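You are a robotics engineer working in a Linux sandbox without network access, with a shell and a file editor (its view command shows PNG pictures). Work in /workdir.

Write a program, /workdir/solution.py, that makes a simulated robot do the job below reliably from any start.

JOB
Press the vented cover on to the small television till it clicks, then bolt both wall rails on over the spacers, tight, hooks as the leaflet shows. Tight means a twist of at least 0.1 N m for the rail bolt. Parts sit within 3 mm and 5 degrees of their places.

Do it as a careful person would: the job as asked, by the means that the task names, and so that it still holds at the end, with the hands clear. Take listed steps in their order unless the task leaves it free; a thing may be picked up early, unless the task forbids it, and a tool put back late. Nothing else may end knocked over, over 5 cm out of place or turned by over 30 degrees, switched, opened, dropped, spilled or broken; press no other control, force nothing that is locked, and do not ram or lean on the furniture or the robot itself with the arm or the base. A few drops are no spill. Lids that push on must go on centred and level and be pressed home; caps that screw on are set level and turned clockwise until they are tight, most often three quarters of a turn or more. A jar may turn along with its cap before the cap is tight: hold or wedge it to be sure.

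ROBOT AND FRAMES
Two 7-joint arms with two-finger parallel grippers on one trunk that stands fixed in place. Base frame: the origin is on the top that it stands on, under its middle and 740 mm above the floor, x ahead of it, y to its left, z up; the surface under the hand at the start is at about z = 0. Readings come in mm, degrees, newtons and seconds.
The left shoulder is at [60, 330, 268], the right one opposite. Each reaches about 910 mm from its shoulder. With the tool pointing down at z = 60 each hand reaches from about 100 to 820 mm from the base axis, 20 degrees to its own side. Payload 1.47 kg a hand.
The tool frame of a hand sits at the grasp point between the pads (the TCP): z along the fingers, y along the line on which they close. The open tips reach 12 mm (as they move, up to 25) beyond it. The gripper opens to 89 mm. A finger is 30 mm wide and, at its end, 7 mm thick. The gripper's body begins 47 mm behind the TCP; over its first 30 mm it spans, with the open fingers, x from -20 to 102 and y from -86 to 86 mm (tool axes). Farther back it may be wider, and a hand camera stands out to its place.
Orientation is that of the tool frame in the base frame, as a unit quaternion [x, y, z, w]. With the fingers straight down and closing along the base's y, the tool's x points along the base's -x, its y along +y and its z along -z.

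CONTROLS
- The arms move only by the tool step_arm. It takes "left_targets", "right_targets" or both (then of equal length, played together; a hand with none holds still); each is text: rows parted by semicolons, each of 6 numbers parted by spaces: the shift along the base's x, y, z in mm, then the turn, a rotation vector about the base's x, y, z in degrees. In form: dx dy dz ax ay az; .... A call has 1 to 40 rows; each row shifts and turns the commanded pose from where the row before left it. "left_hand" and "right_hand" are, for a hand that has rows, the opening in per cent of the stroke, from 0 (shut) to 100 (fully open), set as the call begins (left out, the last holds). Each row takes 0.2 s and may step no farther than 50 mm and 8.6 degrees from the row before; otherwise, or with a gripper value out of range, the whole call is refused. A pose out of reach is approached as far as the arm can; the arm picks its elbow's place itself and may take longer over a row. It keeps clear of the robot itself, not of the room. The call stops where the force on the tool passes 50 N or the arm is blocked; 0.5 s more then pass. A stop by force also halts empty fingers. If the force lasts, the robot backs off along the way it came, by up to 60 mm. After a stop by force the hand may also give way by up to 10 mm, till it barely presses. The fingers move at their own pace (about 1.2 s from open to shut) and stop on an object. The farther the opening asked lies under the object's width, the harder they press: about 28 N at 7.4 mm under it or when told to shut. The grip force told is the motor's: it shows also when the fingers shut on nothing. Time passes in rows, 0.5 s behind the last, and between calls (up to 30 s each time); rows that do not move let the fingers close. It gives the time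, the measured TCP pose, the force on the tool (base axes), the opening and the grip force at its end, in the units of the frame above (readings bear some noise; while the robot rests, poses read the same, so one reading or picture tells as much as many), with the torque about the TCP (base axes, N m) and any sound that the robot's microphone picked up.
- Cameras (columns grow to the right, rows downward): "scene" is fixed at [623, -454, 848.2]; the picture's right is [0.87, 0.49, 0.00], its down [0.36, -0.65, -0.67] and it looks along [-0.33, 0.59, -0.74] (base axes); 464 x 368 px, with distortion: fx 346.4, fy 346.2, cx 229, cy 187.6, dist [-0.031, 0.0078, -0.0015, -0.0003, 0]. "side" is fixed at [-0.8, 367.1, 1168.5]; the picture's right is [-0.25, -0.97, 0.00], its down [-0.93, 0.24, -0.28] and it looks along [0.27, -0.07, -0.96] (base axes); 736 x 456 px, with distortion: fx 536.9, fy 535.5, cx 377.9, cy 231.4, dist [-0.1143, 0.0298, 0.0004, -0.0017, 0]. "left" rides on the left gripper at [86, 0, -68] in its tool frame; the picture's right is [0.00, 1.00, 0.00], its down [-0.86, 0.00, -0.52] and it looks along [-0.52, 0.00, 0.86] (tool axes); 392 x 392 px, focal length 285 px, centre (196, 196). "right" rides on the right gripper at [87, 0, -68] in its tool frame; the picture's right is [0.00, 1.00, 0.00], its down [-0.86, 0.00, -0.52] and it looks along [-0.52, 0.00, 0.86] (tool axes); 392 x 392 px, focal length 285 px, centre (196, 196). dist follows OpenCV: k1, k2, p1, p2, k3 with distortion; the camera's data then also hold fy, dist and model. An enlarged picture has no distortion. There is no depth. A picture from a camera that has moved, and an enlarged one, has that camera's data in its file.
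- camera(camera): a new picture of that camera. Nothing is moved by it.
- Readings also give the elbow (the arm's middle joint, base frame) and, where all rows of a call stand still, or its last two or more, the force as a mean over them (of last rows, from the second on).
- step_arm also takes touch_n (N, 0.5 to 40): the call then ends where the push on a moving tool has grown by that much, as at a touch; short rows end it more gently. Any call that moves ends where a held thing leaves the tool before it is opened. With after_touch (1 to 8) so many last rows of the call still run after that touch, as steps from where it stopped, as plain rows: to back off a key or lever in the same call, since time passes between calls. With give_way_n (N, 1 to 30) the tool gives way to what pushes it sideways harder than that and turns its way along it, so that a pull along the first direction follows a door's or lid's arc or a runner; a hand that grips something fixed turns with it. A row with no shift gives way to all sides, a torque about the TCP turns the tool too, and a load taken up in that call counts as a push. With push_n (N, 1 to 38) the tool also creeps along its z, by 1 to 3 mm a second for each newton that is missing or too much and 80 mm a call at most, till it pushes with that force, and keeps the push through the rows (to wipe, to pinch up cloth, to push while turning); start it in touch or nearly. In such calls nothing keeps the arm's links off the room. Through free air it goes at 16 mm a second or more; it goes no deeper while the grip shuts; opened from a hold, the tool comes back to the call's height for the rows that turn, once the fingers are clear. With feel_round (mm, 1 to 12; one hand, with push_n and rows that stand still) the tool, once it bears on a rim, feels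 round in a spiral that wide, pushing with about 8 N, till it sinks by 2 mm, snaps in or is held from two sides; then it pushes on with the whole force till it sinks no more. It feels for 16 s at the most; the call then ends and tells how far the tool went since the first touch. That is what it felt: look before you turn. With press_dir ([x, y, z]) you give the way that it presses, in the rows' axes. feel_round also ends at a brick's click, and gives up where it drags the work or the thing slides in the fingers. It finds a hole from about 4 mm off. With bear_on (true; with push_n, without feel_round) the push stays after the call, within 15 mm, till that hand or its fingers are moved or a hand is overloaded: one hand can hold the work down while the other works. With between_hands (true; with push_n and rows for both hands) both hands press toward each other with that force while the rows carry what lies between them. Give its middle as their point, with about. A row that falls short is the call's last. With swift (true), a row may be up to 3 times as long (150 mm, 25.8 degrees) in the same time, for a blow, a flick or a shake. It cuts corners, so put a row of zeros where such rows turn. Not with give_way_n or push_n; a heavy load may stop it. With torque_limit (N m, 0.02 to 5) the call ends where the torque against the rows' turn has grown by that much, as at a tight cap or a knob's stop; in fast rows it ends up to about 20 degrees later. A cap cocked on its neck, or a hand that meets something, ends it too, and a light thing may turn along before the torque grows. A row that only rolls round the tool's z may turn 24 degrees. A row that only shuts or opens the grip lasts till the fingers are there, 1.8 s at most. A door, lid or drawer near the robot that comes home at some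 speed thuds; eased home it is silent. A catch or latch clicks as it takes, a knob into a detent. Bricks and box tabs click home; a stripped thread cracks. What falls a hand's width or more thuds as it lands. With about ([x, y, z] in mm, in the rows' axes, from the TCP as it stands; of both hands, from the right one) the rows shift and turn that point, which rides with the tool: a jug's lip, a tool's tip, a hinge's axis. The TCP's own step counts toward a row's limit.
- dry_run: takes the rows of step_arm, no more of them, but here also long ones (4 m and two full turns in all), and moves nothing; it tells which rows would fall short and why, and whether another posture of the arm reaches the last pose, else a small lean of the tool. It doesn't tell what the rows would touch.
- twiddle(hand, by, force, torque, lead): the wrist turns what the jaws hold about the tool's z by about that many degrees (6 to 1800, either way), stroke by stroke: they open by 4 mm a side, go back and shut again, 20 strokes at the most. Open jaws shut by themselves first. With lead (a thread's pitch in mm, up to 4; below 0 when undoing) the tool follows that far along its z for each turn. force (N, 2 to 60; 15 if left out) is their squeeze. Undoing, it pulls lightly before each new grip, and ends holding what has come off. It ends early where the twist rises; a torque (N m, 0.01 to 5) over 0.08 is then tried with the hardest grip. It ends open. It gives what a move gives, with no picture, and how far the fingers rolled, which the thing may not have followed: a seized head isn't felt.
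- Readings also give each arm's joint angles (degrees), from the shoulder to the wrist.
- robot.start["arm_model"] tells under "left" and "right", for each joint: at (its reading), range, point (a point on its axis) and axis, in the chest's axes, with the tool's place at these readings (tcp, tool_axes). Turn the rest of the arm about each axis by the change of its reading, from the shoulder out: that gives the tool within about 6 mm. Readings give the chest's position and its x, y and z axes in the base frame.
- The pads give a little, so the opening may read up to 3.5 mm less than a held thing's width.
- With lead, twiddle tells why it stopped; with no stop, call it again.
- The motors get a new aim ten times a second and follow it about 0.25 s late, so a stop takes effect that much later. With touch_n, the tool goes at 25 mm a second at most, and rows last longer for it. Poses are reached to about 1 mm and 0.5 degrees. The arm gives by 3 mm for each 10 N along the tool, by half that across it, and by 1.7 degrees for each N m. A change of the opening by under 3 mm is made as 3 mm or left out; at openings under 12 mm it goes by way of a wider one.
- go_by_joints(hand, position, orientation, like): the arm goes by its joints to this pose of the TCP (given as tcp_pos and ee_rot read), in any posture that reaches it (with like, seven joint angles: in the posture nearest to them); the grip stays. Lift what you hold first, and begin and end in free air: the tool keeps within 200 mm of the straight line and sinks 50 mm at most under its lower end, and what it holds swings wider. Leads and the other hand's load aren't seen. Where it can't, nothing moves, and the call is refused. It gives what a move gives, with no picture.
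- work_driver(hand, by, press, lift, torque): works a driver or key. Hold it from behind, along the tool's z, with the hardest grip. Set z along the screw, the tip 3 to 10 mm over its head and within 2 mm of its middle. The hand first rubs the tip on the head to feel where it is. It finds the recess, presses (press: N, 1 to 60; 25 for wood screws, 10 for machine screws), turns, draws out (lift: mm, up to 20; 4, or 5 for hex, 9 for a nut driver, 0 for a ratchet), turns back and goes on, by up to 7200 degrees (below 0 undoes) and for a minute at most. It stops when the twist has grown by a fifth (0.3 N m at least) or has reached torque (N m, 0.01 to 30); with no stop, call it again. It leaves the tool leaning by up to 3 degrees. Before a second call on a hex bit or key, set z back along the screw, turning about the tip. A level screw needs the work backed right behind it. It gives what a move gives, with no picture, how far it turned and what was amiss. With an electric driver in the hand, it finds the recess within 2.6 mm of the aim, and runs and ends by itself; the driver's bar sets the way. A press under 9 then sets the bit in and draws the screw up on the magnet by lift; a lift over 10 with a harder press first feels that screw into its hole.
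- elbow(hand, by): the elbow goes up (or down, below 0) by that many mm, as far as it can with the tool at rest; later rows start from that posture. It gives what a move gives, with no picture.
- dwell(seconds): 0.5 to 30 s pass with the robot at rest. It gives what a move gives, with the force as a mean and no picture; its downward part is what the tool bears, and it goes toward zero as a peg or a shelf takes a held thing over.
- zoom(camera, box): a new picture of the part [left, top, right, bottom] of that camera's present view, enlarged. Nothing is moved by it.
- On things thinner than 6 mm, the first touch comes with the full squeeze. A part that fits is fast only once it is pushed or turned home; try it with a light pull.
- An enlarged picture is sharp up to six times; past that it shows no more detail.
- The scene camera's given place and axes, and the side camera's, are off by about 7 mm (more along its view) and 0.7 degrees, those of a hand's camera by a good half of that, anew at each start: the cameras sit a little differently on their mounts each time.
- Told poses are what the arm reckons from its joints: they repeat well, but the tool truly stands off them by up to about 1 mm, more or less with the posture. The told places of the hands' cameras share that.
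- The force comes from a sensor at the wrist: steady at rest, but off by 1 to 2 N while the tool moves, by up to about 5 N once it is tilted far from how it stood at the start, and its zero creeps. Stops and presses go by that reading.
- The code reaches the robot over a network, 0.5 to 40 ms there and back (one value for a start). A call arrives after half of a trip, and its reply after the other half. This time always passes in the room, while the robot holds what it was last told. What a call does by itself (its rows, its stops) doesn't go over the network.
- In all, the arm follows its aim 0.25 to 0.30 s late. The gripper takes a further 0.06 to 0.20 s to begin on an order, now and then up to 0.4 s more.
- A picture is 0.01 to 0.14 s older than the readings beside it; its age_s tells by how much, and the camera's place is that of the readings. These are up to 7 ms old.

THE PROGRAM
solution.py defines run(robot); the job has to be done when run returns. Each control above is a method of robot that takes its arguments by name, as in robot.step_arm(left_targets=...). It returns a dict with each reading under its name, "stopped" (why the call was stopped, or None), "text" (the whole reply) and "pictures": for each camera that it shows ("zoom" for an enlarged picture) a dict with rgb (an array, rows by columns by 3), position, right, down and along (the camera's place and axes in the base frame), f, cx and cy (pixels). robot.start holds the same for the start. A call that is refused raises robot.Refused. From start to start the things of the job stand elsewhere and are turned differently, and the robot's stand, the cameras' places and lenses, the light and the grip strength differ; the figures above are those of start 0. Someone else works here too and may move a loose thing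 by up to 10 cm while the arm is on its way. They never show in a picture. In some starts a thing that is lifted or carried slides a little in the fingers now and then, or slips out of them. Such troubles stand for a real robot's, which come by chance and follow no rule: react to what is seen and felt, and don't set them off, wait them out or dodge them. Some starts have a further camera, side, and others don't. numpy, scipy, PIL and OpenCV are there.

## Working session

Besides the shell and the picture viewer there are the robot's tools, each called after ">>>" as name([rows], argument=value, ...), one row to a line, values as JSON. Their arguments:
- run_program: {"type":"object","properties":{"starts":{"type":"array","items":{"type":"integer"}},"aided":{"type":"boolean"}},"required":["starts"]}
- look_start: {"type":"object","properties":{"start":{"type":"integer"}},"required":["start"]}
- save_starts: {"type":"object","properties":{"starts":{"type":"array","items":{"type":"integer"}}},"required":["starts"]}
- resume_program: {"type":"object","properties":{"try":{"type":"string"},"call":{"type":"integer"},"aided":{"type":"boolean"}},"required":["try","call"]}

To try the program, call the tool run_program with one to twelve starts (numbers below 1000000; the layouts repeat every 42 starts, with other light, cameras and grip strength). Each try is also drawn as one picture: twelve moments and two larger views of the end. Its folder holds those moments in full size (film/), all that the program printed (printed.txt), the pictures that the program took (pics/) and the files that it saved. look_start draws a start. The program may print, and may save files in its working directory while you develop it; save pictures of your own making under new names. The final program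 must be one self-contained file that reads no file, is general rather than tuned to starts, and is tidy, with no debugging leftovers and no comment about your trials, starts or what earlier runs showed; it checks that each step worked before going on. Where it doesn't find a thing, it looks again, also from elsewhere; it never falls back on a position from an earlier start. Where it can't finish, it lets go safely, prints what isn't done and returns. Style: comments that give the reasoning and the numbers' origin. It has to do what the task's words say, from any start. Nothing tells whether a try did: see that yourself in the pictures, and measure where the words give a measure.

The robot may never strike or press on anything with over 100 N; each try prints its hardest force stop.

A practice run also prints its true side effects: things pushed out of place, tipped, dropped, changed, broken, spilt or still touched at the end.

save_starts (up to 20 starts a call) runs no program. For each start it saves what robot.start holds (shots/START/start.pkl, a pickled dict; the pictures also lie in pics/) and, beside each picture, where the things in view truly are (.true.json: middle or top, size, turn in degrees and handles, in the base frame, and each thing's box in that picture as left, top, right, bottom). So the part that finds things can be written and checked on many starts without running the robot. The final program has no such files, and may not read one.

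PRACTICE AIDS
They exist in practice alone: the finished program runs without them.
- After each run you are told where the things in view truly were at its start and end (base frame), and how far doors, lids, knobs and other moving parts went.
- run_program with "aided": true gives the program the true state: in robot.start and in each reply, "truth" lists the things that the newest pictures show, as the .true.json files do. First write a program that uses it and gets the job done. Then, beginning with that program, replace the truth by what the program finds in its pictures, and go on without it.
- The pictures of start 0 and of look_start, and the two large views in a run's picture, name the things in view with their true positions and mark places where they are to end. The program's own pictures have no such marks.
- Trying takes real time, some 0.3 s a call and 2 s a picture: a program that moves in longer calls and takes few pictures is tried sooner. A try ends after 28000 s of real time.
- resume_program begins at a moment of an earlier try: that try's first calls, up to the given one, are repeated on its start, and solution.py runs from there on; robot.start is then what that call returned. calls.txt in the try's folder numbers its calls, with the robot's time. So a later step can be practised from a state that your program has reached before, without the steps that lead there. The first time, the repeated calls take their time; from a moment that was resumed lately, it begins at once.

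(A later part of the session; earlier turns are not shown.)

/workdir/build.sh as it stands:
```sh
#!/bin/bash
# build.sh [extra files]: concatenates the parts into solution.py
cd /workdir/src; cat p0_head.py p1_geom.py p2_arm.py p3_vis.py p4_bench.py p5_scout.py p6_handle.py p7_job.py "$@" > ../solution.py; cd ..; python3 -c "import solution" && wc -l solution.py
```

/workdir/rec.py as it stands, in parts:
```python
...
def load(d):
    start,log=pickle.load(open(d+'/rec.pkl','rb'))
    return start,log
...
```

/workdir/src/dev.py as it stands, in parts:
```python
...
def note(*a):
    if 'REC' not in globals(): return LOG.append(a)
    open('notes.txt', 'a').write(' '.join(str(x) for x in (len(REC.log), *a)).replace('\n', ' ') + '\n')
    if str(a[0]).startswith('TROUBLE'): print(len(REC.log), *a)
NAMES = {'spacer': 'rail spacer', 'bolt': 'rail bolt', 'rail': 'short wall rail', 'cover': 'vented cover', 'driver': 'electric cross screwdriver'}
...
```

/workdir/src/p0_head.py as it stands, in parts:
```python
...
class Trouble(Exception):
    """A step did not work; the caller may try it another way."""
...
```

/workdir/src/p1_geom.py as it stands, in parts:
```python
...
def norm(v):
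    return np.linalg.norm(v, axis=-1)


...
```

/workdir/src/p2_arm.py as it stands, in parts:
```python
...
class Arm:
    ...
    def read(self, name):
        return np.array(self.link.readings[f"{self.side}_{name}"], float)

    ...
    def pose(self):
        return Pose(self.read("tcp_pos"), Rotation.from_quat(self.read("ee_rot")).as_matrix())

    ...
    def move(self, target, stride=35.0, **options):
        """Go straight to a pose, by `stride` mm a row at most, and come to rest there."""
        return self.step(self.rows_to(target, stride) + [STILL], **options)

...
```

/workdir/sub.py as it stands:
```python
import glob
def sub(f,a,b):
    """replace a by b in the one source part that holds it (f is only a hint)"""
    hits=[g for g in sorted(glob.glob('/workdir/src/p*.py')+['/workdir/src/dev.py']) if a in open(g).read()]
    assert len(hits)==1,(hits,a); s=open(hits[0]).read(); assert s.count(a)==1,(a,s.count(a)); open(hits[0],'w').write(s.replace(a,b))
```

View /workdir/v/a.png

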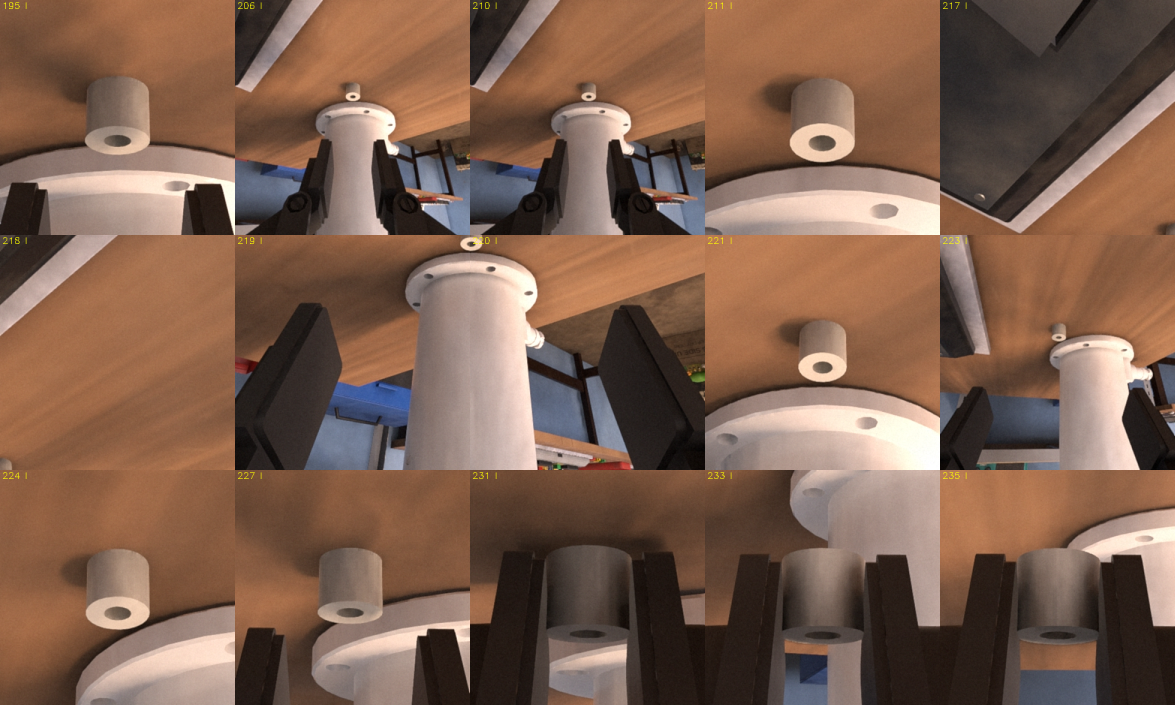

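```bash
cd /workdir && cat > /tmp/e.py <<'E'
from sub import sub
sub('', """        if arm.move(tool, touch_n=7)["stopped"] and norm(arm.pose.p - tool.p) > 3:
            raise Trouble(f"the fingers met something on the way to the {thing.kind}")
""", """        arm.move(tool, touch_n=7)
        if norm(arm.pose.p - tool.p) > 3:
            raise Trouble(f"the fingers were held up on the way to the {thing.kind}")
""")
sub('', """    k = arm.held.kind; pose = arm.pose * arm.grip
""", """    k = arm.held.kind; pose = arm.pose * arm.grip
    if k == 'driver': note('bolts', [[round(v) for v in t['centre']] for t in T if t['name'] == NAMES['bolt']])
""")
E
PYTHONPATH=/workdir python3 /tmp/e.py; ./build.sh dev.py
```

```text
2157 solution.py
```

>>> run_program(starts=[264,265,266,267,268,269,270,271,272,273,274,275], aided=true)

```text
start 264: the program ran to its end; ended at 598 s after 436 calls; force stops 0; side effects: none; picture: runs/036_start264/film.png
truly, at the start (base frame, mm): rail spacer middle [461.0, 411.0, 7.0], turned 1.0 degrees; rail spacer middle [448.0, 492.0, 7.0], turned 174.0 degrees; rail spacer middle [288.0, 644.0, 7.0], turned -115.0 degrees; rail spacer middle [412.0, 514.0, 7.0], turned -115.0 degrees; short wall rail middle [322.0, -173.0, 13.0], turned -88.0 degrees; short wall rail middle [300.0, -259.0, 13.0], turned 86.0 degrees; vented cover middle [293.0, 471.0, 19.0], turned -174.0 degrees; rail bolt middle [433.0, -240.0, 13.0], turned 65.0 degrees; rail bolt middle [244.0, -403.0, 13.0], turned 113.0 degrees; rail bolt middle [177.0, -26.0, 13.0], turned -148.0 degrees; electric cross screwdriver middle [509.0, -221.0, 159.0], turned -95.0 degrees; way bar (green end pushed in: it drives in; red: o middle [504.0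, -220.0, 108.0], slid to 5.0 (shut -5.0, open 5.0); leaflet middle [631.0, 110.0, 133.0], turned -90.0 degrees; cross screwdriver middle [534.0, 494.0, 15.0], turned -83.0 degrees; small television middle [357.0, 110.0, 33.0], turned -90.0 degrees; electric cross screwdriver shaft middle [510.0, -221.0, 55.0], turned to 0.0 degrees (shut 0.0, open 360.0)
truly, at the end (base frame, mm): rail spacer middle [299.0, 160.0, 62.0], turned -74.0 degrees; rail spacer middle [300.0, 60.0, 62.0], turned 99.0 degrees; rail spacer middle [400.0, 160.0, 62.0], turned 169.0 degrees; rail spacer middle [400.0, 60.0, 62.0], turned 125.0 degrees; short wall rail middle [349.0, 160.0, 82.0], turned -90.0 degrees; short wall rail middle [351.0, 61.0, 82.0], turned -90.0 degrees; vented cover middle [350.0, 110.0, 56.0], turned -90.0 degrees; rail bolt middle [300.0, 160.0, 62.0], turned -10.0 degrees; rail bolt middle [300.0, 60.0, 62.0], turned 39.0 degrees; rail bolt middle [400.0, 160.0, 62.0], turned 168.0 degrees; coin middle [170.0, 892.0, 209.0], turned -90.0 degrees
truly, parts that move: way bar (green end pushed in: it drives in; red: o slides from -5 (shut) to 5 (open) mm: 5 at the start, 5 to 5 on the way, 5 at the end; electric cross screwdriver shaft turns from 0 (shut) to 360 (open) degrees: 0 at the start, -10669 to 0 on the way, -10669 at the end
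Done: the cover is on and both rails are bolted tight.
calls 395 cpu 41

start 265: the program ran to its end; ended at 600 s after 457 calls; force stops 0; side effects: none; picture: runs/036_start265/film.png
truly, at the start (base frame, mm): rail spacer middle [435.0, 286.0, 7.0], turned -32.0 degrees; rail spacer middle [181.0, 79.0, 7.0], turned 59.0 degrees; rail spacer middle [415.0, 94.0, 7.0], turned 151.0 degrees; rail spacer middle [301.0, 88.0, 7.0], turned 1.0 degrees; short wall rail middle [332.0, -477.0, 13.0], turned -89.0 degrees; short wall rail middle [80.0, -507.0, 13.0], turned -167.0 degrees; vented cover middle [280.0, 246.0, 19.0], turned -128.0 degrees; rail bolt middle [427.0, -528.0, 13.0], turned 42.0 degrees; rail bolt middle [478.0, -484.0, 13.0], turned -119.0 degrees; rail bolt middle [481.0, -565.0, 13.0], turned -53.0 degrees; rail bolt middle [469.0, -605.0, 13.0], turned -139.0 degrees; cross screwdriver middle [547.0, 159.0, 15.0], turned -81.0 degrees; leaflet middle [631.0, -190.0, 133.0], turned -90.0 degrees; small television middle [357.0, -190.0, 33.0], turned -90.0 degrees; electric cross screwdriver middle [555.0, -490.0, 159.0], turned -75.0 degrees; way bar (green end pushed in: it drives in; red: o middle [550.0, -492.0, 108.0], slid to 5.0 (shut -5.0, open 5.0)
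truly, at the end (base frame, mm): rail spacer middle [400.0, -241.0, 62.0], turned -107.0 degrees; rail spacer middle [401.0, -140.0, 62.0], turned -76.0 degrees; rail spacer middle [300.0, -240.0, 62.0], turned 90.0 degrees; rail spacer middle [300.0, -140.0, 62.0], turned -29.0 degrees; short wall rail middle [350.0, -140.0, 82.0], turned -91.0 degrees; short wall rail middle [350.0, -241.0, 82.0], turned -90.0 degrees; vented cover middle [350.0, -190.0, 56.0], turned -90.0 degrees; rail bolt middle [300.0, -140.0, 62.0], turned 17.0 degrees; rail bolt middle [400.0, -140.0, 62.0], turned -14.0 degrees; rail bolt middle [400.0, -240.0, 62.0], turned -4.0 degrees; rail bolt middle [300.0, -240.0, 62.0], turned -155.0 degrees
truly, parts that move: way bar (green end pushed in: it drives in; red: o slides from -5 (shut) to 5 (open) mm: 5 at the start, 5 to 5 on the way, 5 at the end; electric cross screwdriver shaft turns from 0 (shut) to 360 (open) degrees: 0 at the start, -7671.6 to 0 on the way, -7671.6 at the end
Done: the cover is on and both rails are bolted tight.
calls 416 cpu 48

start 266: the program ran to its end; ended at 575 s after 455 calls; force stops 0; side effects: none; picture: runs/036_start266/film.png
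truly, at the start (base frame, mm): rail spacer middle [431.0, 581.0, 7.0], turned -37.0 degrees; rail spacer middle [424.0, 435.0, 7.0], turned 98.0 degrees; rail spacer middle [456.0, 673.0, 7.0], turned 22.0 degrees; rail spacer middle [60.0, 224.0, 7.0], turned -85.0 degrees; short wall rail middle [310.0, -187.0, 13.0], turned -91.0 degrees; short wall rail middle [385.0, -361.0, 13.0], turned 106.0 degrees; vented cover middle [210.0, 524.0, 19.0], turned -107.0 degrees; rail bolt middle [109.0, -125.0, 13.0], turned 136.0 degrees; rail bolt middle [281.0, -250.0, 13.0], turned -112.0 degrees; rail bolt middle [158.0, -265.0, 13.0], turned 170.0 degrees; rail bolt middle [187.0, -270.0, 13.0], turned -61.0 degrees; electric cross screwdriver middle [468.0, -214.0, 159.0], turned -85.0 degrees; leaflet middle [581.0, 110.0, 133.0], turned -90.0 degrees; small television middle [307.0, 110.0, 33.0], turned -90.0 degrees; way bar (green end pushed in: it drives in; red: o middle [463.0, -214.0, 108.0], slid to 5.0 (shut -5.0, open 5.0); cross screwdriver middle [538.0, 463.0, 15.0], turned -100.0 degrees
truly, at the end (base frame, mm): rail spacer middle [251.0, 60.0, 62.0], turned -172.0 degrees; rail spacer middle [351.0, 60.0, 62.0], turned 22.0 degrees; rail spacer middle [351.0, 160.0, 62.0], turned -35.0 degrees; rail spacer middle [251.0, 159.0, 62.0], turned 35.0 degrees; short wall rail middle [301.0, 60.0, 82.0], turned -90.0 degrees; short wall rail middle [300.0, 160.0, 82.0], turned -90.0 degrees; vented cover middle [300.0, 110.0, 56.0], turned -90.0 degrees; coin middle [120.0, 892.0, 209.0], turned -90.0 degrees; coin middle [70.0, 902.0, 209.0], turned -90.0 degrees
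truly, parts that move: way bar (green end pushed in: it drives in; red: o slides from -5 (shut) to 5 (open) mm: 5 at the start, 5 to 5 on the way, 5 at the end; electric cross screwdriver shaft turns from 0 (shut) to 360 (open) degrees: 0 at the start, -7648.4 to 0 on the way, -7648.4 at the end
90 TROUBLE fit_spacer (0,) the spacer has been moved
Done: the cover is on and both rails are bolted tight.
calls 413 cpu 42

start 267: the program ran to its end; ended at 566 s after 437 calls; force stops 0; side effects: none; picture: runs/036_start267/film.png
truly, at the start (base frame, mm): rail spacer middle [526.0, 466.0, 7.0], turned -74.0 degrees; rail spacer middle [366.0, 309.0, 7.0], turned -84.0 degrees; rail spacer middle [467.0, 433.0, 7.0], turned 22.0 degrees; rail spacer middle [531.0, 369.0, 7.0], turned 24.0 degrees; short wall rail middle [191.0, -223.0, 13.0], turned 84.0 degrees; short wall rail middle [321.0, -292.0, 13.0], turned 91.0 degrees; vented cover middle [310.0, 420.0, 19.0], turned -87.0 degrees; rail bolt middle [184.0, -448.0, 13.0], turned 164.0 degrees; rail bolt middle [431.0, -435.0, 13.0], turned 70.0 degrees; rail bolt middle [488.0, -376.0, 13.0], turned 17.0 degrees; rail bolt middle [176.0, -329.0, 13.0], turned -154.0 degrees; cross screwdriver middle [597.0, 426.0, 15.0], turned -96.0 degrees; electric cross screwdriver middle [506.0, -269.0, 159.0], turned -57.0 degrees; way bar (green end pushed in: it drives in; red: o middle [502.0, -271.0, 108.0], slid to 5.0 (shut -5.0, open 5.0); small television middle [357.0, 60.0, 33.0], turned -90.0 degrees; leaflet middle [631.0, 43.0, 133.0], turned -90.0 degrees
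truly, at the end (base frame, mm): rail spacer middle [401.0, 9.0, 62.0], turned -149.0 degrees; rail spacer middle [400.0, 109.0, 62.0], turned -144.0 degrees; rail spacer middle [301.0, 110.0, 62.0], turned -52.0 degrees; rail spacer middle [300.0, 10.0, 62.0], turned -52.0 degrees; short wall rail middle [351.0, 9.0, 82.0], turned -90.0 degrees; short wall rail middle [350.0, 110.0, 82.0], turned -90.0 degrees; vented cover middle [351.0, 60.0, 56.0], turned -90.0 degrees; rail bolt middle [301.0, 110.0, 62.0], turned 119.0 degrees; rail bolt middle [300.0, 10.0, 62.0], turned 159.0 degrees; rail bolt middle [400.0, 10.0, 62.0], turned 60.0 degrees; rail bolt middle [401.0, 110.0, 62.0], turned 118.0 degrees
truly, parts that move: way bar (green end pushed in: it drives in; red: o slides from -5 (shut) to 5 (open) mm: 5 at the start, 5 to 5 on the way, 5 at the end; electric cross screwdriver shaft turns from 0 (shut) to 360 (open) degrees: 0 at the start, -7658.9 to 0 on the way, -7658.9 at the end
Done: the cover is on and both rails are bolted tight.
calls 396 cpu 43

start 268: the program ran to its end; ended at 615 s after 481 calls; force stops 0; side effects: none; picture: runs/036_start268/film.png
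truly, at the start (base frame, mm): rail spacer middle [524.0, 516.0, 7.0], turned 5.0 degrees; rail spacer middle [458.0, 665.0, 7.0], turned -75.0 degrees; rail spacer middle [449.0, 439.0, 7.0], turned -165.0 degrees; rail spacer middle [491.0, 472.0, 7.0], turned 12.0 degrees; short wall rail middle [292.0, -157.0, 13.0], turned 89.0 degrees; short wall rail middle [330.0, -248.0, 13.0], turned 89.0 degrees; vented cover middle [217.0, 483.0, 19.0], turned 11.0 degrees; rail bolt middle [421.0, -197.0, 13.0], turned 47.0 degrees; electric cross screwdriver middle [494.0, -210.0, 159.0], turned -77.0 degrees; way bar (green end pushed in: it drives in; red: o middle [489.0, -211.0, 108.0], slid to 5.0 (shut -5.0, open 5.0); electric cross screwdriver shaft middle [494.0, -210.0, 55.0], turned to 0.0 degrees (shut 0.0, open 360.0); leaflet middle [631.0, 110.0, 133.0], turned -90.0 degrees; small television middle [357.0, 110.0, 33.0], turned -90.0 degrees; tool block middle [495.0, -210.0, 35.0], turned -77.0 degrees; cross screwdriver middle [638.0, 447.0, 15.0], turned -73.0 degrees
truly, at the end (base frame, mm): rail spacer middle [300.0, 159.0, 62.0], turned -68.0 degrees; rail spacer middle [401.0, 158.0, 62.0], turned -120.0 degrees; rail spacer middle [400.0, 59.0, 62.0], turned -121.0 degrees; rail spacer middle [301.0, 58.0, 62.0], turned -20.0 degrees; short wall rail middle [351.0, 59.0, 82.0], turned -90.0 degrees; short wall rail middle [351.0, 158.0, 82.0], turned -91.0 degrees; vented cover middle [350.0, 108.0, 56.0], turned -90.0 degrees; coin middle [170.0, 892.0, 209.0], turned -90.0 degrees
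truly, parts that move: way bar (green end pushed in: it drives in; red: o slides from -5 (shut) to 5 (open) mm: 5 at the start, 5 to 5 on the way, 5 at the end; electric cross screwdriver shaft turns from 0 (shut) to 360 (open) degrees: 0 at the start, -7704.9 to 0 on the way, -7704.9 at the end
245 TROUBLE fit_rail (0, 1) the rail's slots are not over the spacers
Done: the cover is on and both rails are bolted tight.
calls 438 cpu 40

start 269: the program ran to its end; ended at 573 s after 441 calls; force stops 0; side effects: none; picture: runs/036_start269/film.png
truly, at the start (base frame, mm): rail spacer middle [333.0, 323.0, 7.0], turned 65.0 degrees; rail spacer middle [420.0, 531.0, 7.0], turned -70.0 degrees; rail spacer middle [471.0, 397.0, 7.0], turned 126.0 degrees; rail spacer middle [245.0, 328.0, 7.0], turned 41.0 degrees; short wall rail middle [279.0, -228.0, 13.0], turned -87.0 degrees; short wall rail middle [287.0, -300.0, 13.0], turned 94.0 degrees; vented cover middle [170.0, 480.0, 19.0], turned 175.0 degrees; rail bolt middle [537.0, -345.0, 13.0], turned 171.0 degrees; rail bolt middle [405.0, -433.0, 13.0], turned -37.0 degrees; rail bolt middle [191.0, -424.0, 13.0], turned -173.0 degrees; electric cross screwdriver middle [551.0, -241.0, 159.0], turned -65.0 degrees; small television middle [357.0, 60.0, 33.0], turned -90.0 degrees; way bar (green end pushed in: it drives in; red: o middle [547.0, -243.0, 108.0], slid to 5.0 (shut -5.0, open 5.0); leaflet middle [629.0, 61.0, 133.0], turned -90.0 degrees; electric cross screwdriver shaft middle [552.0, -241.0, 55.0], turned to 0.0 degrees (shut 0.0, open 360.0); tool block middle [552.0, -241.0, 35.0], turned -65.0 degrees
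truly, at the end (base frame, mm): rail spacer middle [401.0, 10.0, 62.0], turned 66.0 degrees; rail spacer middle [401.0, 110.0, 62.0], turned -85.0 degrees; rail spacer middle [300.0, 10.0, 62.0], turned 6.0 degrees; rail spacer middle [300.0, 111.0, 62.0], turned -4.0 degrees; short wall rail middle [351.0, 111.0, 82.0], turned -90.0 degrees; short wall rail middle [350.0, 10.0, 82.0], turned -90.0 degrees; vented cover middle [350.0, 60.0, 56.0], turned -90.0 degrees; rail bolt middle [400.0, 10.0, 62.0], turned -156.0 degrees; rail bolt middle [300.0, 11.0, 62.0], turned -63.0 degrees; rail bolt middle [400.0, 110.0, 62.0], turned 54.0 degrees; rail bolt middle [300.0, 111.0, 62.0], turned 143.0 degrees
truly, parts that move: way bar (green end pushed in: it drives in; red: o slides from -5 (shut) to 5 (open) mm: 5 at the start, 5 to 5 on the way, 5 at the end; electric cross screwdriver shaft turns from 0 (shut) to 360 (open) degrees: 0 at the start, -7704.8 to 0 on the way, -7704.8 at the end
68 TROUBLE fit_cover () the cover has been moved
Done: the cover is on and both rails are bolted tight.
calls 399 cpu 44

start 270: the program ran to its end; ended at 573 s after 454 calls; force stops 0; side effects: none; picture: runs/036_start270/film.png
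truly, at the start (base frame, mm): rail spacer middle [480.0, 278.0, 7.0], turned -81.0 degrees; rail spacer middle [153.0, -14.0, 7.0], turned 104.0 degrees; rail spacer middle [483.0, 343.0, 7.0], turned 88.0 degrees; rail spacer middle [469.0, 232.0, 7.0], turned -82.0 degrees; short wall rail middle [118.0, -546.0, 13.0], turned 56.0 degrees; short wall rail middle [154.0, -161.0, 13.0], turned -161.0 degrees; vented cover middle [269.0, 366.0, 19.0], turned 105.0 degrees; rail bolt middle [431.0, -384.0, 13.0], turned -116.0 degrees; rail bolt middle [413.0, -450.0, 13.0], turned 142.0 degrees; rail bolt middle [337.0, -400.0, 13.0], turned 44.0 degrees; rail bolt middle [538.0, -532.0, 13.0], turned 34.0 degrees; electric cross screwdriver middle [550.0, -442.0, 159.0], turned -94.0 degrees; cross screwdriver middle [551.0, 241.0, 15.0], turned -76.0 degrees; way bar (green end pushed in: it drives in; red: o middle [546.0, -442.0, 108.0], slid to 5.0 (shut -5.0, open 5.0); small television middle [357.0, -90.0, 33.0], turned -90.0 degrees; leaflet middle [631.0, -90.0, 133.0], turned -90.0 degrees
truly, at the end (base frame, mm): rail spacer middle [400.0, -141.0, 62.0], turned -97.0 degrees; rail spacer middle [400.0, -42.0, 62.0], turned 118.0 degrees; rail spacer middle [301.0, -142.0, 62.0], turned 26.0 degrees; rail spacer middle [300.0, -41.0, 62.0], turned -127.0 degrees; short wall rail middle [351.0, -141.0, 82.0], turned -90.0 degrees; short wall rail middle [350.0, -42.0, 82.0], turned -90.0 degrees; vented cover middle [350.0, -91.0, 56.0], turned -90.0 degrees; rail bolt middle [300.0, -41.0, 62.0], turned -130.0 degrees; rail bolt middle [401.0, -141.0, 62.0], turned 142.0 degrees; rail bolt middle [400.0, -41.0, 62.0], turned -14.0 degrees
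truly, parts that move: way bar (green end pushed in: it drives in; red: o slides from -5 (shut) to 5 (open) mm: 5 at the start, 5 to 5 on the way, 5 at the end; electric cross screwdriver shaft turns from 0 (shut) to 360 (open) degrees: 0 at the start, -7761.9 to 0 on the way, -7761.9 at the end
Done: the cover is on and both rails are bolted tight.
calls 413 cpu 44

start 271: the program ran to its end; ended at 573 s after 448 calls; force stops 0; side effects: none; picture: runs/036_start271/film.png
truly, at the start (base frame, mm): rail spacer middle [413.0, 524.0, 7.0], turned -50.0 degrees; rail spacer middle [405.0, 562.0, 7.0], turned -135.0 degrees; rail spacer middle [303.0, 396.0, 7.0], turned 17.0 degrees; rail spacer middle [360.0, 426.0, 7.0], turned -91.0 degrees; short wall rail middle [254.0, -181.0, 13.0], turned -88.0 degrees; short wall rail middle [380.0, -244.0, 13.0], turned 92.0 degrees; vented cover middle [242.0, 527.0, 19.0], turned 80.0 degrees; rail bolt middle [278.0, -356.0, 13.0], turned 24.0 degrees; rail bolt middle [436.0, -333.0, 13.0], turned 150.0 degrees; rail bolt middle [120.0, -185.0, 13.0], turned -47.0 degrees; rail bolt middle [415.0, -373.0, 13.0], turned 180.0 degrees; coin middle [170.0, 892.0, 209.0], turned -90.0 degrees; coin middle [120.0, 902.0, 209.0], turned -90.0 degrees; electric cross screwdriver middle [553.0, -252.0, 159.0], turned -101.0 degrees; way bar (green end pushed in: it drives in; red: o middle [549.0, -251.0, 108.0], slid to 5.0 (shut -5.0, open 5.0); small television middle [357.0, 110.0, 33.0], turned -90.0 degrees
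truly, at the end (base frame, mm): rail spacer middle [400.0, 61.0, 62.0], turned -111.0 degrees; rail spacer middle [301.0, 60.0, 62.0], turned 151.0 degrees; rail spacer middle [401.0, 160.0, 62.0], turned -27.0 degrees; rail spacer middle [301.0, 160.0, 62.0], turned -137.0 degrees; short wall rail middle [351.0, 159.0, 82.0], turned -90.0 degrees; short wall rail middle [351.0, 60.0, 82.0], turned -90.0 degrees; vented cover middle [351.0, 110.0, 56.0], turned -90.0 degrees; rail bolt middle [301.0, 160.0, 62.0], turned 96.0 degrees; rail bolt middle [401.0, 160.0, 62.0], turned 178.0 degrees; rail bolt middle [300.0, 60.0, 62.0], turned 179.0 degrees; coin middle [170.0, 892.0, 209.0], turned -90.0 degrees; coin middle [120.0, 902.0, 209.0], turned -90.0 degrees
truly, parts that move: way bar (green end pushed in: it drives in; red: o slides from -5 (shut) to 5 (open) mm: 5 at the start, 5 to 5 on the way, 5 at the end; electric cross screwdriver shaft turns from 0 (shut) to 360 (open) degrees: 0 at the start, -7719.8 to 0 on the way, -7719.8 at the end
Done: the cover is on and both rails are bolted tight.
calls 407 cpu 47

start 272: the program ran to its end; ended at 599 s after 458 calls; force stops 0; side effects: none; picture: runs/036_start272/film.png
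truly, at the start (base frame, mm): rail spacer middle [422.0, 323.0, 7.0], turned 77.0 degrees; rail spacer middle [461.0, 321.0, 7.0], turned -116.0 degrees; rail spacer middle [362.0, 410.0, 7.0], turned -100.0 degrees; rail spacer middle [493.0, 454.0, 7.0], turned 75.0 degrees; short wall rail middle [349.0, -290.0, 13.0], turned -91.0 degrees; short wall rail middle [325.0, -355.0, 13.0], turned 82.0 degrees; vented cover middle [216.0, 385.0, 19.0], turned -91.0 degrees; rail bolt middle [108.0, -494.0, 13.0], turned -71.0 degrees; rail bolt middle [178.0, -469.0, 13.0], turned -62.0 degrees; rail bolt middle [202.0, -435.0, 13.0], turned -67.0 degrees; rail bolt middle [344.0, -478.0, 13.0], turned 73.0 degrees; small television middle [357.0, 10.0, 33.0], turned -90.0 degrees; leaflet middle [631.0, 10.0, 133.0], turned -90.0 degrees
truly, at the end (base frame, mm): rail spacer middle [299.0, 60.0, 62.0], turned 1.0 degrees; rail spacer middle [401.0, -41.0, 62.0], turned 170.0 degrees; rail spacer middle [400.0, 59.0, 62.0], turned -130.0 degrees; rail spacer middle [300.0, -41.0, 62.0], turned -45.0 degrees; short wall rail middle [350.0, 59.0, 82.0], turned -90.0 degrees; short wall rail middle [350.0, -40.0, 82.0], turned -90.0 degrees; vented cover middle [350.0, 10.0, 56.0], turned -90.0 degrees; rail bolt middle [400.0, 60.0, 62.0], turned -71.0 degrees; rail bolt middle [400.0, -40.0, 62.0], turned -107.0 degrees; rail bolt middle [300.0, 60.0, 62.0], turned -109.0 degrees; coin middle [170.0, 792.0, 209.0], turned -90.0 degrees
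truly, parts that move: way bar (green end pushed in: it drives in; red: o slides from -5 (shut) to 5 (open) mm: 5 at the start, 5 to 5 on the way, 5 at the end; electric cross screwdriver shaft turns from 0 (shut) to 360 (open) degrees: -0 at the start, -8655.5 to -0 on the way, -8655.5 at the end
Done: the cover is on and both rails are bolted tight.
calls 417 cpu 48

start 273: the program ran to its end; ended at 699 s after 543 calls; force stops 0; side effects: none; picture: runs/036_start273/film.png
truly, at the start (base frame, mm): rail spacer middle [367.0, 647.0, 7.0], turned -112.0 degrees; rail spacer middle [356.0, 568.0, 7.0], turned 131.0 degrees; rail spacer middle [350.0, 701.0, 7.0], turned 131.0 degrees; rail spacer middle [251.0, 490.0, 7.0], turned -179.0 degrees; short wall rail middle [148.0, -167.0, 13.0], turned 163.0 degrees; short wall rail middle [432.0, -137.0, 13.0], turned 7.0 degrees; vented cover middle [181.0, 627.0, 19.0], turned 23.0 degrees; rail bolt middle [485.0, -150.0, 13.0], turned 75.0 degrees; rail bolt middle [283.0, -96.0, 13.0], turned 76.0 degrees; rail bolt middle [223.0, -283.0, 13.0], turned 141.0 degrees; rail bolt middle [398.0, -305.0, 13.0], turned -139.0 degrees; electric cross screwdriver middle [607.0, -89.0, 159.0], turned -57.0 degrees; way bar (green end pushed in: it drives in; red: o middle [603.0, -91.0, 108.0], slid to 5.0 (shut -5.0, open 5.0); leaflet middle [631.0, 210.0, 133.0], turned -90.0 degrees; small television middle [357.0, 210.0, 33.0], turned -90.0 degrees; electric cross screwdriver shaft middle [608.0, -88.0, 55.0], turned to 0.0 degrees (shut 0.0, open 360.0)
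truly, at the end (base frame, mm): rail spacer middle [399.0, 161.0, 62.0], turned -100.0 degrees; rail spacer middle [300.0, 262.0, 62.0], turned 131.0 degrees; rail spacer middle [300.0, 162.0, 62.0], turned 40.0 degrees; rail spacer middle [401.0, 262.0, 62.0], turned -164.0 degrees; short wall rail middle [350.0, 261.0, 82.0], turned -90.0 degrees; short wall rail middle [350.0, 161.0, 82.0], turned -90.0 degrees; vented cover middle [350.0, 212.0, 56.0], turned -90.0 degrees; rail bolt middle [400.0, 161.0, 62.0], turned 0.0 degrees; rail bolt middle [300.0, 262.0, 62.0], turned 151.0 degrees; rail bolt middle [400.0, 261.0, 62.0], turned -131.0 degrees; rail bolt middle [300.0, 162.0, 62.0], turned -59.0 degrees
truly, parts that move: way bar (green end pushed in: it drives in; red: o slides from -5 (shut) to 5 (open) mm: 5 at the start, 5 to 5 on the way, 5 at the end; electric cross screwdriver shaft turns from 0 (shut) to 360 (open) degrees: 0 at the start, -7637.9 to 0 on the way, -7637.9 at the end
345 TROUBLE fit_bolt (2,) the right arm was stopped: stopped (right hand): the held thing left the tool; the commanded pose is now the measured one
411 TROUBLE fit_bolt (3,) a bolt had first to be moved to a free spot
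Done: the cover is on and both rails are bolted tight.
calls 496 cpu 71

start 274: the program ran to its end; ended at 598 s after 467 calls; force stops 0; side effects: none; picture: runs/036_start274/film.png
truly, at the start (base frame, mm): rail spacer middle [381.0, 578.0, 7.0], turned 61.0 degrees; rail spacer middle [449.0, 606.0, 7.0], turned 134.0 degrees; rail spacer middle [138.0, 476.0, 7.0], turned 152.0 degrees; rail spacer middle [476.0, 484.0, 7.0], turned 13.0 degrees; short wall rail middle [311.0, -70.0, 13.0], turned -87.0 degrees; short wall rail middle [332.0, -141.0, 13.0], turned 86.0 degrees; vented cover middle [235.0, 673.0, 19.0], turned 132.0 degrees; rail bolt middle [100.0, -37.0, 13.0], turned -105.0 degrees; rail bolt middle [180.0, -75.0, 13.0], turned 17.0 degrees; rail bolt middle [234.0, -270.0, 13.0], turned 78.0 degrees; rail bolt middle [129.0, 42.0, 13.0], turned -87.0 degrees; electric cross screwdriver middle [558.0, -136.0, 159.0], turned -72.0 degrees; small television middle [357.0, 210.0, 33.0], turned -90.0 degrees; way bar (green end pushed in: it drives in; red: o middle [554.0, -137.0, 108.0], slid to 5.0 (shut -5.0, open 5.0); leaflet middle [631.0, 210.0, 133.0], turned -90.0 degrees; cross screwdriver middle [554.0, 601.0, 15.0], turned -88.0 degrees
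truly, at the end (base frame, mm): rail spacer middle [300.0, 160.0, 62.0], turned 74.0 degrees; rail spacer middle [401.0, 260.0, 62.0], turned 92.0 degrees; rail spacer middle [300.0, 259.0, 62.0], turned 28.0 degrees; short wall rail middle [351.0, 259.0, 82.0], turned -90.0 degrees; short wall rail middle [350.0, 160.0, 82.0], turned -90.0 degrees; vented cover middle [350.0, 210.0, 56.0], turned -90.0 degrees; rail bolt middle [300.0, 260.0, 62.0], turned 131.0 degrees; rail bolt middle [300.0, 160.0, 62.0], turned -12.0 degrees; rail bolt middle [400.0, 260.0, 62.0], turned -149.0 degrees
truly, parts that move: way bar (green end pushed in: it drives in; red: o slides from -5 (shut) to 5 (open) mm: 5 at the start, 5 to 5 on the way, 5 at the end; electric cross screwdriver shaft turns from 0 (shut) to 360 (open) degrees: 0 at the start, -7595.7 to 0 on the way, -7595.7 at the end
81 TROUBLE fit_cover () the cover has been moved
Done: the cover is on and both rails are bolted tight.
calls 425 cpu 51

start 275: the program ran to its end; ended at 684 s after 549 calls; force stops 0; side effects: none; picture: runs/036_start275/film.png
truly, at the start (base frame, mm): rail spacer middle [365.0, 583.0, 7.0], turned -2.0 degrees; rail spacer middle [355.0, 499.0, 7.0], turned -40.0 degrees; rail spacer middle [134.0, 268.0, 7.0], turned -28.0 degrees; short wall rail middle [421.0, -252.0, 13.0], turned -3.0 degrees; short wall rail middle [265.0, -293.0, 13.0], turned 73.0 degrees; vented cover middle [106.0, 578.0, 19.0], turned 105.0 degrees; rail bolt middle [173.0, -73.0, 13.0], turned -107.0 degrees; rail bolt middle [58.0, -49.0, 13.0], turned 14.0 degrees; rail bolt middle [122.0, -146.0, 13.0], turned 55.0 degrees; rail bolt middle [440.0, -118.0,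 13.0], turned 6.0 degrees; electric cross screwdriver middle [531.0, -126.0, 159.0], turned -121.0 degrees; way bar (green end pushed in: it drives in; red: o middle [527.0, -123.0, 108.0], slid to 5.0 (shut -5.0, open 5.0); electric cross screwdriver shaft middle [531.0, -126.0, 55.0], turned to 0.0 degrees (shut 0.0, open 360.0); small television middle [357.0, 210.0, 33.0], turned -90.0 degrees; tool block middle [532.0, -126.0, 35.0], turned -121.0 degrees; cross screwdriver middle [543.0, 574.0, 15.0], turned -60.0 degrees
truly, at the end (base frame, mm): rail spacer middle [300.0, 161.0, 62.0], turned -33.0 degrees; rail spacer middle [400.0, 160.0, 62.0], turned -131.0 degrees; short wall rail middle [352.0, 260.0, 82.0], turned -91.0 degrees; short wall rail middle [351.0, 160.0, 82.0], turned -91.0 degrees; vented cover middle [350.0, 210.0, 56.0], turned -90.0 degrees
truly, parts that move: way bar (green end pushed in: it drives in; red: o slides from -5 (shut) to 5 (open) mm: 5 at the start, 5 to 5 on the way, 5 at the end; electric cross screwdriver shaft turns from 0 (shut) to 360 (open) degrees: 0 at the start, -7692.3 to 0 on the way, -7692.3 at the end
163 TROUBLE fit_spacer (3,) the hand has no room at the spacer
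175 TROUBLE fit_spacer (3,) the hand has no room at the spacer
201 TROUBLE fit_spacer (3,) a spacer had first to be moved to a free spot
407 TROUBLE fit_bolt (3,) a bolt had first to be moved to a free spot
Done: the cover is on and both rails are bolted tight.
calls 498 cpu 54
```

```bash
cd /workdir; cat > fin.py <<'E'
"""fin.py runs/036*: last true height of each bolt as seen by the driver hand"""
import sys,ast
for d in sys.argv[1:]:
    last={}
    for l in open(d+'/notes.txt'):
        w=l.split(' ',2)
        if w[1]=='bolts':
            for b in ast.literal_eval(w[2]):
                if b[2]>40: last[(round(b[0]/50),round((b[1]-10)/50))]=b[2]
    z=sorted(last.values())
    if z!=[62]*4: print(d[5:],last)
E
python3 fin.py runs/036_*; python3 summ.py runs/036_* | sed -e "s/\['heard: click', 'stopped: the twist has grown'\]//g" | cut -c1-900; grep -h drive runs/036_start264/notes.txt runs/036_start272/notes.txt | grep -v "driver"
```

```text
036_start264 calls 391 | 76 cover touch 2.1 | 233 rail error (array([1.4, 0.6]), -0.01) | 334 bolt touch 2.1 [-0.6 0.2] | 355 mark 0 bolt [-0.2 2.1] | 357 drive 0.0 3.2 [-0.2 -3. ] [ 0.08 -0.05 0.1 ] 
036_start265 calls 413 | 76 hand cover 1 [-0. 0.1 0.8] 0.2 0.49 | 79 hand cover 1 [0. 0.1 1. ] 0.4 0.48 | 386 drive 0.0 3.5 [ 2.4 -1.4] [ 0. -0.05 0.09]  | 396 drive 0.0 3.2 [ 2.8 -0.2] [ 0.01 -0.05 0.09]  | 404 drive 0.0 3.5 [2.8 0.2] [ 0.02 -0.06 0.08]  | 410 peek driver off(tool) [ 2.3 0.1 -0.2] tilt 0 0.3 yaw 0
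036_start266 calls 409 | 73 hand cover 1 [-0. 0.5 2.1] 0.2 0.6 | 90!fit_spacer (0,) the spacer has been moved | 236 rail error (array([0.5, 0.9]), -0.22) | 373 drive 0.0 3.6 [-2. -0.9] [ 0.1 -0.06 0.04] 
036_start267 calls 392 | 300 peek bolt off(tool) [ 1.6 1.3 -0.6] tilt 3 0.1 yaw | 302 hand bolt 1 [ 0. 1. -0.7] -3.1 0.77 | 337 bolt touch 2 -0.7 | 386 peek driver off(tool) [ 2.2 0.2 -0.7] tilt 1 0.9 yaw 0
036_start268 calls 434 | 80 cover touch 2.4 | 242 rail error None | 245!fit_rail (0, 1) the rail's slots are not over the spacers | 260 again 0.66 4 [-0.4 1.7 0. ] -0.0 | 266 peek rail off(tool) [-0.1 1. 2.6] tilt 1 0.3 yaw 0 | 275 rail touch 2.8 | 383 mark 3 bolt [ 0.3 -2.1] | 397 mark 0 bolt [ 0.6 -2.3] | 405 mark 1 bolt [ 0.6 -2.6] | 416 mark 2 bolt [ 1. -2.2] | 424 mark 3 bolt [ 0.6 -2.4]
036_start269 calls 395 | 46 cal left 32 0.42 err [-1.653, -1.629, -9.202, 0.091, 0.411, -0.061] tv | 68!fit_cover () the cover has been moved | 362 peek driver off(tool) [ 2. -0. -0.1] tilt 0 0.2 yaw 0 | 370 peek driver off(tool) [ 2. 0.2 -0.1] tilt 0 0.3 yaw 0 | 377 peek driver off(tool) [ 2.2 -0.2 -0.5] tilt 0 0.3 yaw 0 | 389 peek driver off(tool) [ 2. -0.3 0.5] tilt 0 0.3 yaw 0
036_start270 calls 409 | 75 hand cover 1 [-0. -0. 1.1] 0.4 0.47 | 78 hand cover 1 [ 0. -0.2 1.1] 0.3 0.45 | 84 cover touch 2.1 | 114 spacer felt -0.1 | 297 bolt touch 2.0 [0.2 0.4] | 375 drive 0.0 3.1 [-0.4 -2.2] [ 0.05 -0.16 0.11] 
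036_start271 calls 403 | 80 hand cover 1 [-0. -0.1 1.8] 0.8 0.49 | 207 rail error (array([ 1.3, -1.2]), 0.62) | 295 bolt touch 2.1 [0.2 0.2]
036_start272 calls 413 | 90 hand cover 1 [ 0. -0.3 0.4] 4.3 0.59 | 92 hand cover 1 [-0. 0.4 -7.3] 1.5 0.59 | 145 peek spacer off(tool) [-2.3 1.1 0.5] tilt 0 0.3 yaw | 173 spacer felt 0.0 | 402 drive 0.0 3.4 [-0.4 2.5] [ 0.08 -0.05 0.09] 
036_start273 calls 492 | 145 spacer felt -0.1 | 176 spacer felt 0.1 | 202 spacer felt -0.2 | 205 mark 2 spacer [-0.3 2.3] | 345!fit_bolt (2,) the right arm was stopped: stopped (right hand): the held thing left the tool; the commanded pose is now the measured one | 411!fit_bolt (3,) a bolt had first to be moved to a free spot | 448 hand driver 0 [1.7 0. 0. ] 0.0 1.0 | 461 mark 1 bolt [2.2 0. ] | 463 drive 0.0 3.4 [-2. -0.3] [ 0.01 -0.09 0.12]  | 472 drive 0.0 4.0 [-1.9 1.2] [ 0. -0.07 0.11]  | 483 drive 3.0 3.8 [-1.2 3.7] [ 0. -0.06 0.12] 
036_start274 calls 421 | 81!fit_cover () the cover has been moved | 99 hand cover 1 [ 0. -0. -2.7] 0.8 0.6 | 99 peek cover off(tool) [ 0.5 -0.2 4. ] tilt 1 0.3 yaw 0 | 248 hand rail 1 [ 0. 0. -3.5] -2.4 0.97 | 363 bolt touch 2.2 [ 0.5 -0.2]
036_start275 calls 494 | 75 hand cover 1 [-0. -0.4 2.3] 0.3 0.62 | 78 hand cover 1 [ 0. -0.7 2.8] 0.8 0.55 | 163!fit_spacer (3,) the hand has no room at the spacer | 175!fit_spacer (3,) the hand has no room at the spacer | 193 peek spacer off(tool) [ 2.8 0.8 -1.8] tilt 0 0.1 yaw | 195 peek spacer off(tool) [ 3.4 0.6 -2. ] tilt 0 0.1 yaw | 197 peek spacer off(tool) [ 3.1 1.3 -1.8] tilt 0 0.2 yaw | 201!fit_spacer (3,) a spacer had first to be moved to a free spot | 259 rail error (array([1.3, 0.2]), 0.12) | 374 bolt touch 2.6 [-0.5 0.1] | 399 peek bolt off(tool) [ 1.4 -0.2 -0.4] tilt 5 0.1 yaw | 401 peek bolt off(tool) [ 1.6 -1.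 -0.1] tilt 5 0.1 yaw | 403 peek bolt off(tool) [ 2.1 -0.9 0.1] tilt 5 0.1 yaw | 407!fit_bolt (3,) a bolt had first to be moved to a free spot | 491 hand driver 1 [ 0. -0. -5.4] 0.0 1.0
357 drive 0.0 3.2 [-0.2 -3. ] [ 0.08 -0.05  0.1 ] ['heard: click', 'stopped: the twist has grown']
365 drive 0.0 3.3 [-0.7 -0.2] [ 0.08 -0.03  0.1 ] ['heard: click', 'stopped: the twist has grown']
374 drive 0.0 3.4 [ 0.8 -0.6] [ 0.08 -0.04  0.08] ['heard: click', 'stopped: the twist has grown']
382 drive 0.0 3.5 [ 0.5 -0.8] [ 0.11 -0.07  0.08] ['heard: click', 'stopped: the twist has grown']
377 drive 0.0 3.1 [-1.2  1.8] [ 0.07 -0.07  0.09] ['heard: click', 'stopped: the twist has grown']
386 drive 0.0 3.2 [-1.6  1.3] [ 0.05 -0.02  0.09] ['heard: click', 'stopped: the twist has grown']
394 drive 0.0 3.2 [-1.1  1.3] [ 0.09 -0.03  0.07] ['heard: click', 'stopped: the twist has grown']
402 drive 0.0 3.4 [-0.4  2.5] [ 0.08 -0.05  0.09] ['heard: click', 'stopped: the twist has grown']
```

```bash
cd /workdir && cat > /tmp/dr.py <<'E'
import glob,pickle,numpy as np,re
from scipy.spatial.transform import Rotation as R
rows=[]
for d in sorted(glob.glob('runs/03[0-6]*')):
    try: st,log=pickle.load(open(d+'/rec.pkl','rb'))
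    except Exception as e: continue
    L=open(d+'/notes.txt').read().splitlines()
    pk=None;mk=None
    for l in L:
        n,t=l.split(' ',1)
        v=[float(x) for x in re.findall(r'-?\d+\.?\d*',t)]
        if t.startswith('peek driver') and len(v)>3: pk=v[:3]
        if t.startswith('mark') and len(v)>2: mk=v[1:3]
        if t.startswith('drive '):
            i=int(n); nm,kw,r=log[i-1]; side=kw['hand']; pre=log[i-2][2]
            Rm=R.from_quat(pre[side+'_ee_rot']).as_matrix()
            off=np.r_[v[2:4],0]@Rm
            turn=(R.from_quat(r[side+'_ee_rot'])*R.from_quat(pre[side+'_ee_rot']).inv()).as_rotvec(degrees=True)@Rm
            ex=[x for x in r['text'].split('\n') if not x.startswith(('left','right','chest','time','head'))]
            rows.append((d[5:],i,v[0],off[0],off[1],*pk,*(np.r_[mk,0]@Rm)[:2],*turn,r['time']-pre['time'],ex))
A=np.array([r[2:-1] for r in rows])
np.set_printoptions(precision=2,suppress=True,linewidth=200)
print('tilt offx offy pkx pky pkz mkx mky turnx turny turnz dt');print(len(A));print(A.mean(0));print(A.std(0))
for r in sorted(rows,key=lambda r:-np.hypot(r[3],r[4]))[:14]: print(r[0],r[1],np.array(r[2:-1]))
for r in sorted(rows,key=lambda r:-r[-2])[:6]: print(r[0],r[1],np.array(r[2:-1]),r[-1])
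print(np.corrcoef(A.T)[1:3].round(2))
E
python3 /tmp/dr.py; python3 rec.py runs/036_start264 4 0.8 "[355,363,372,380]"
```

```text
tilt offx offy pkx pky pkz mkx mky turnx turny turnz dt
236
[ 0.23 -1.23 -0.03  1.11  0.04  0.02  0.27  0.07 -0.05  0.06 -1.42 24.2 ]
[0.8  0.8  0.88 0.48 0.44 0.65 0.69 0.77 0.43 0.46 0.12 2.96]
036_start273 483 [ 3.   -3.81 -0.79  1.3   0.2  -0.8   2.22 -0.46  0.78  0.43 -1.56 23.9 ]
032_start211 395 [ 3.   -3.16 -1.11  0.5  -0.7  -0.5   0.84  0.13  0.79 -0.23 -1.34 25.4 ]
035_start253 399 [ 0.   -2.71 -1.66  1.1   0.6   0.5   1.09  0.87  1.5   0.31 -1.31 23.3 ]
032_start211 376 [ 0.   -3.13 -0.17  1.1   0.2  -0.1   1.29  0.16  0.52 -0.7  -1.59 24.1 ]
035_start253 411 [ 3.   -2.64 -1.62  1.1   0.3   1.    0.86  0.72  0.79 -0.24 -1.5  23.  ]
036_start264 357 [ 0.   -2.51 -1.66  0.7  -0.7  -0.4   1.92  0.87  0.08 -0.31 -1.18 62.7 ]
032_start211 386 [ 0.   -2.95  0.1   0.3   0.1  -0.2   1.28  0.41 -0.03 -0.11 -1.56 26.9 ]
032_start210 457 [ 3.   -2.9   0.19  1.4  -0.4   0.1  -0.1   0.3   0.29 -0.67 -1.54 23.7 ]
032_start212 512 [ 0.   -0.49 -2.84  1.7  -0.9  -1.    0.97  0.48  0.73 -0.11 -1.28 24.  ]
032_start211 368 [ 0.   -2.84  0.33  0.4  -0.    0.2   1.24  0.25  0.11 -0.73 -1.43 24.6 ]
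030_start190 413 [ 3.   -2.62 -1.05  1.6   0.9   0.5  -0.24  0.21  1.01 -0.09 -1.39 22.  ]
036_start265 404 [ 0.   -2.8   0.21  1.7  -0.2  -0.4   0.8   0.6   0.   -0.8  -1.49 22.7 ]
036_start265 396 [ 0.   -2.8  -0.19  1.4   0.   -0.1   0.9   0.2  -0.   -0.23 -1.26 24.9 ]
036_start265 386 [ 0.   -2.78  0.    1.5   0.5  -0.6   0.75  0.49 -0.45 -0.36 -1.45 24.9 ]
036_start264 357 [ 0.   -2.51 -1.66  0.7  -0.7  -0.4   1.92  0.87  0.08 -0.31 -1.18 62.7 ] ['heard: click', 'turned: 0.0', 'stopped: the twist has grown']
031_start204 379 [ 0.   -0.   -0.1   0.9   0.4  -0.5  -0.1   0.    0.24 -0.24 -1.54 28.  ] ['heard: click', 'turned: 0.0', 'stopped: the twist has grown']
032_start239 390 [ 0.   -1.9   0.29  1.1   0.2   0.1  -0.    0.6  -0.33  0.32 -1.3  27.7 ] ['heard: click', 'turned: 0.0', 'stopped: the twist has grown']
032_start244 394 [ 0.   -0.61 -1.27  0.1  -0.4   0.6   0.37  0.25 -0.09  0.61 -1.43 27.5 ] ['heard: click', 'turned: 0.0', 'stopped: the twist has grown']
031_start198 374 [ 3.   -0.14 -0.04  0.8   0.1   0.1   0.24 -0.37 -0.24 -1.35 -1.6  27.4 ] ['heard: click', 'turned: 0.0', 'stopped: the twist has grown']
031_start223 394 [ 0.   -1.7  -0.    1.8   0.8  -0.1  -0.4  -1.7   0.34 -0.11 -1.38 27.4 ] ['heard: click', 'turned: 0.0', 'stopped: the twist has grown']
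[[-0.05  1.    0.02 -0.08 -0.03  0.16 -0.24 -0.02 -0.33  0.41 -0.06 -0.09]
 [-0.19  0.02  1.    0.07  0.03  0.14  0.02 -0.03 -0.57 -0.16  0.02 -0.09]]
3
```

View /workdir/v/a.png

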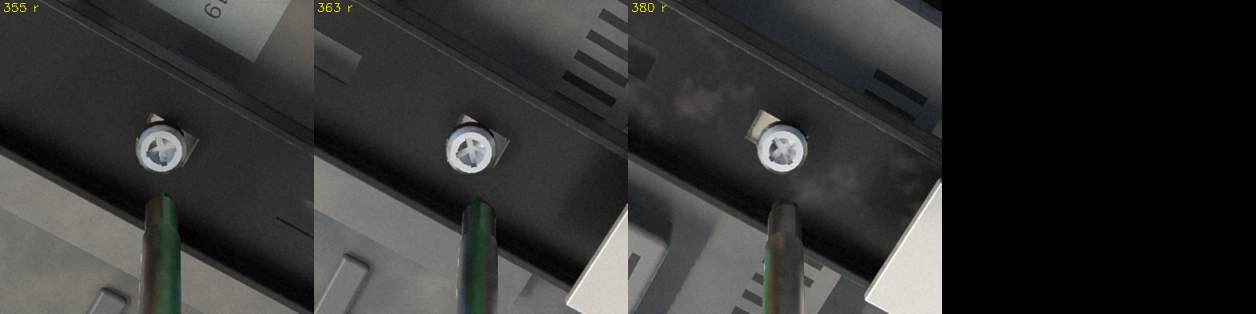

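```bash
cd /workdir && cat > /tmp/bias.py <<'E'
import glob,numpy as np,re,sys
from collections import defaultdict
P=defaultdict(list);H=defaultdict(list)
for d in sorted(glob.glob(sys.argv[1])):
    try: L=open(d+'/notes.txt').read().splitlines()
    except: continue
    pitch=0
    for l in L:
        n,t=l.split(' ',1); w=t.split()
        v=[float(x) for x in re.findall(r'-?\d+\.?\d*',t)]
        if w[0]=='grip': pitch=v[-1]
        if pitch>3: continue
        if t.startswith('peek') and len(v)>3: P[w[1]].append(v[:3])
        if t.startswith('in hand') : H[w[2],int(v[0])].append(v[1:])
np.set_printoptions(precision=2,suppress=True)
for k,v in P.items(): print('peek',k,len(v),np.median(v,0),np.mean(v,0),np.std(v,0))
for k,v in sorted(H.items()): print('hand',k,len(v),np.median(v,0),np.std(v,0))
E
python3 /tmp/bias.py 'runs/03[0-6]*'
```

```text
peek spacer 718 [0.1 0.  0. ] [0.13 0.02 0.01] [0.7  0.51 0.31]
peek rail 210 [ 0.   0.  -0.1] [ 0.06 -0.01  0.03] [0.57 0.45 0.58]
peek bolt 424 [ 0.1 -0.1  0. ] [ 0.07 -0.01 -0.07] [0.6  0.49 0.35]
peek driver 649 [1.1 0.  0. ] [1.12 0.04 0.01] [0.46 0.43 0.6 ]
peek cover 91 [ 0.2 -0.1 -0.1] [ 0.15 -0.09  0.23] [0.59 0.46 1.17]
hand ('bolt', 0) 140 [-0.4   0.    0.    0.    0.93] [0.49 0.17 0.   0.   0.1 ]
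hand ('bolt', 1) 284 [ 0.    0.    0.   -0.3   0.95] [0.   0.07 0.45 0.38 0.09]
hand ('cover', 1) 91 [0.  0.  1.4 0.3 0.6] [0.   0.23 1.31 0.25 0.08]
hand ('driver', 0) 59 [0.7 0.  0.  0.  1. ] [0.41 0.   0.   0.   0.  ]
hand ('driver', 1) 590 [0.  0.  0.1 0.  1. ] [0.   0.   0.77 0.   0.01]
hand ('rail', 1) 210 [ 0.    0.    0.   -0.1   0.97] [0.   0.17 0.9  0.75 0.09]
hand ('spacer', 0) 240 [0.   0.   0.   0.   0.91] [0.26 0.19 0.   0.   0.07]
hand ('spacer', 1) 478 [0.   0.   0.   0.   0.89] [0.   0.04 0.28 0.2  0.08]
```

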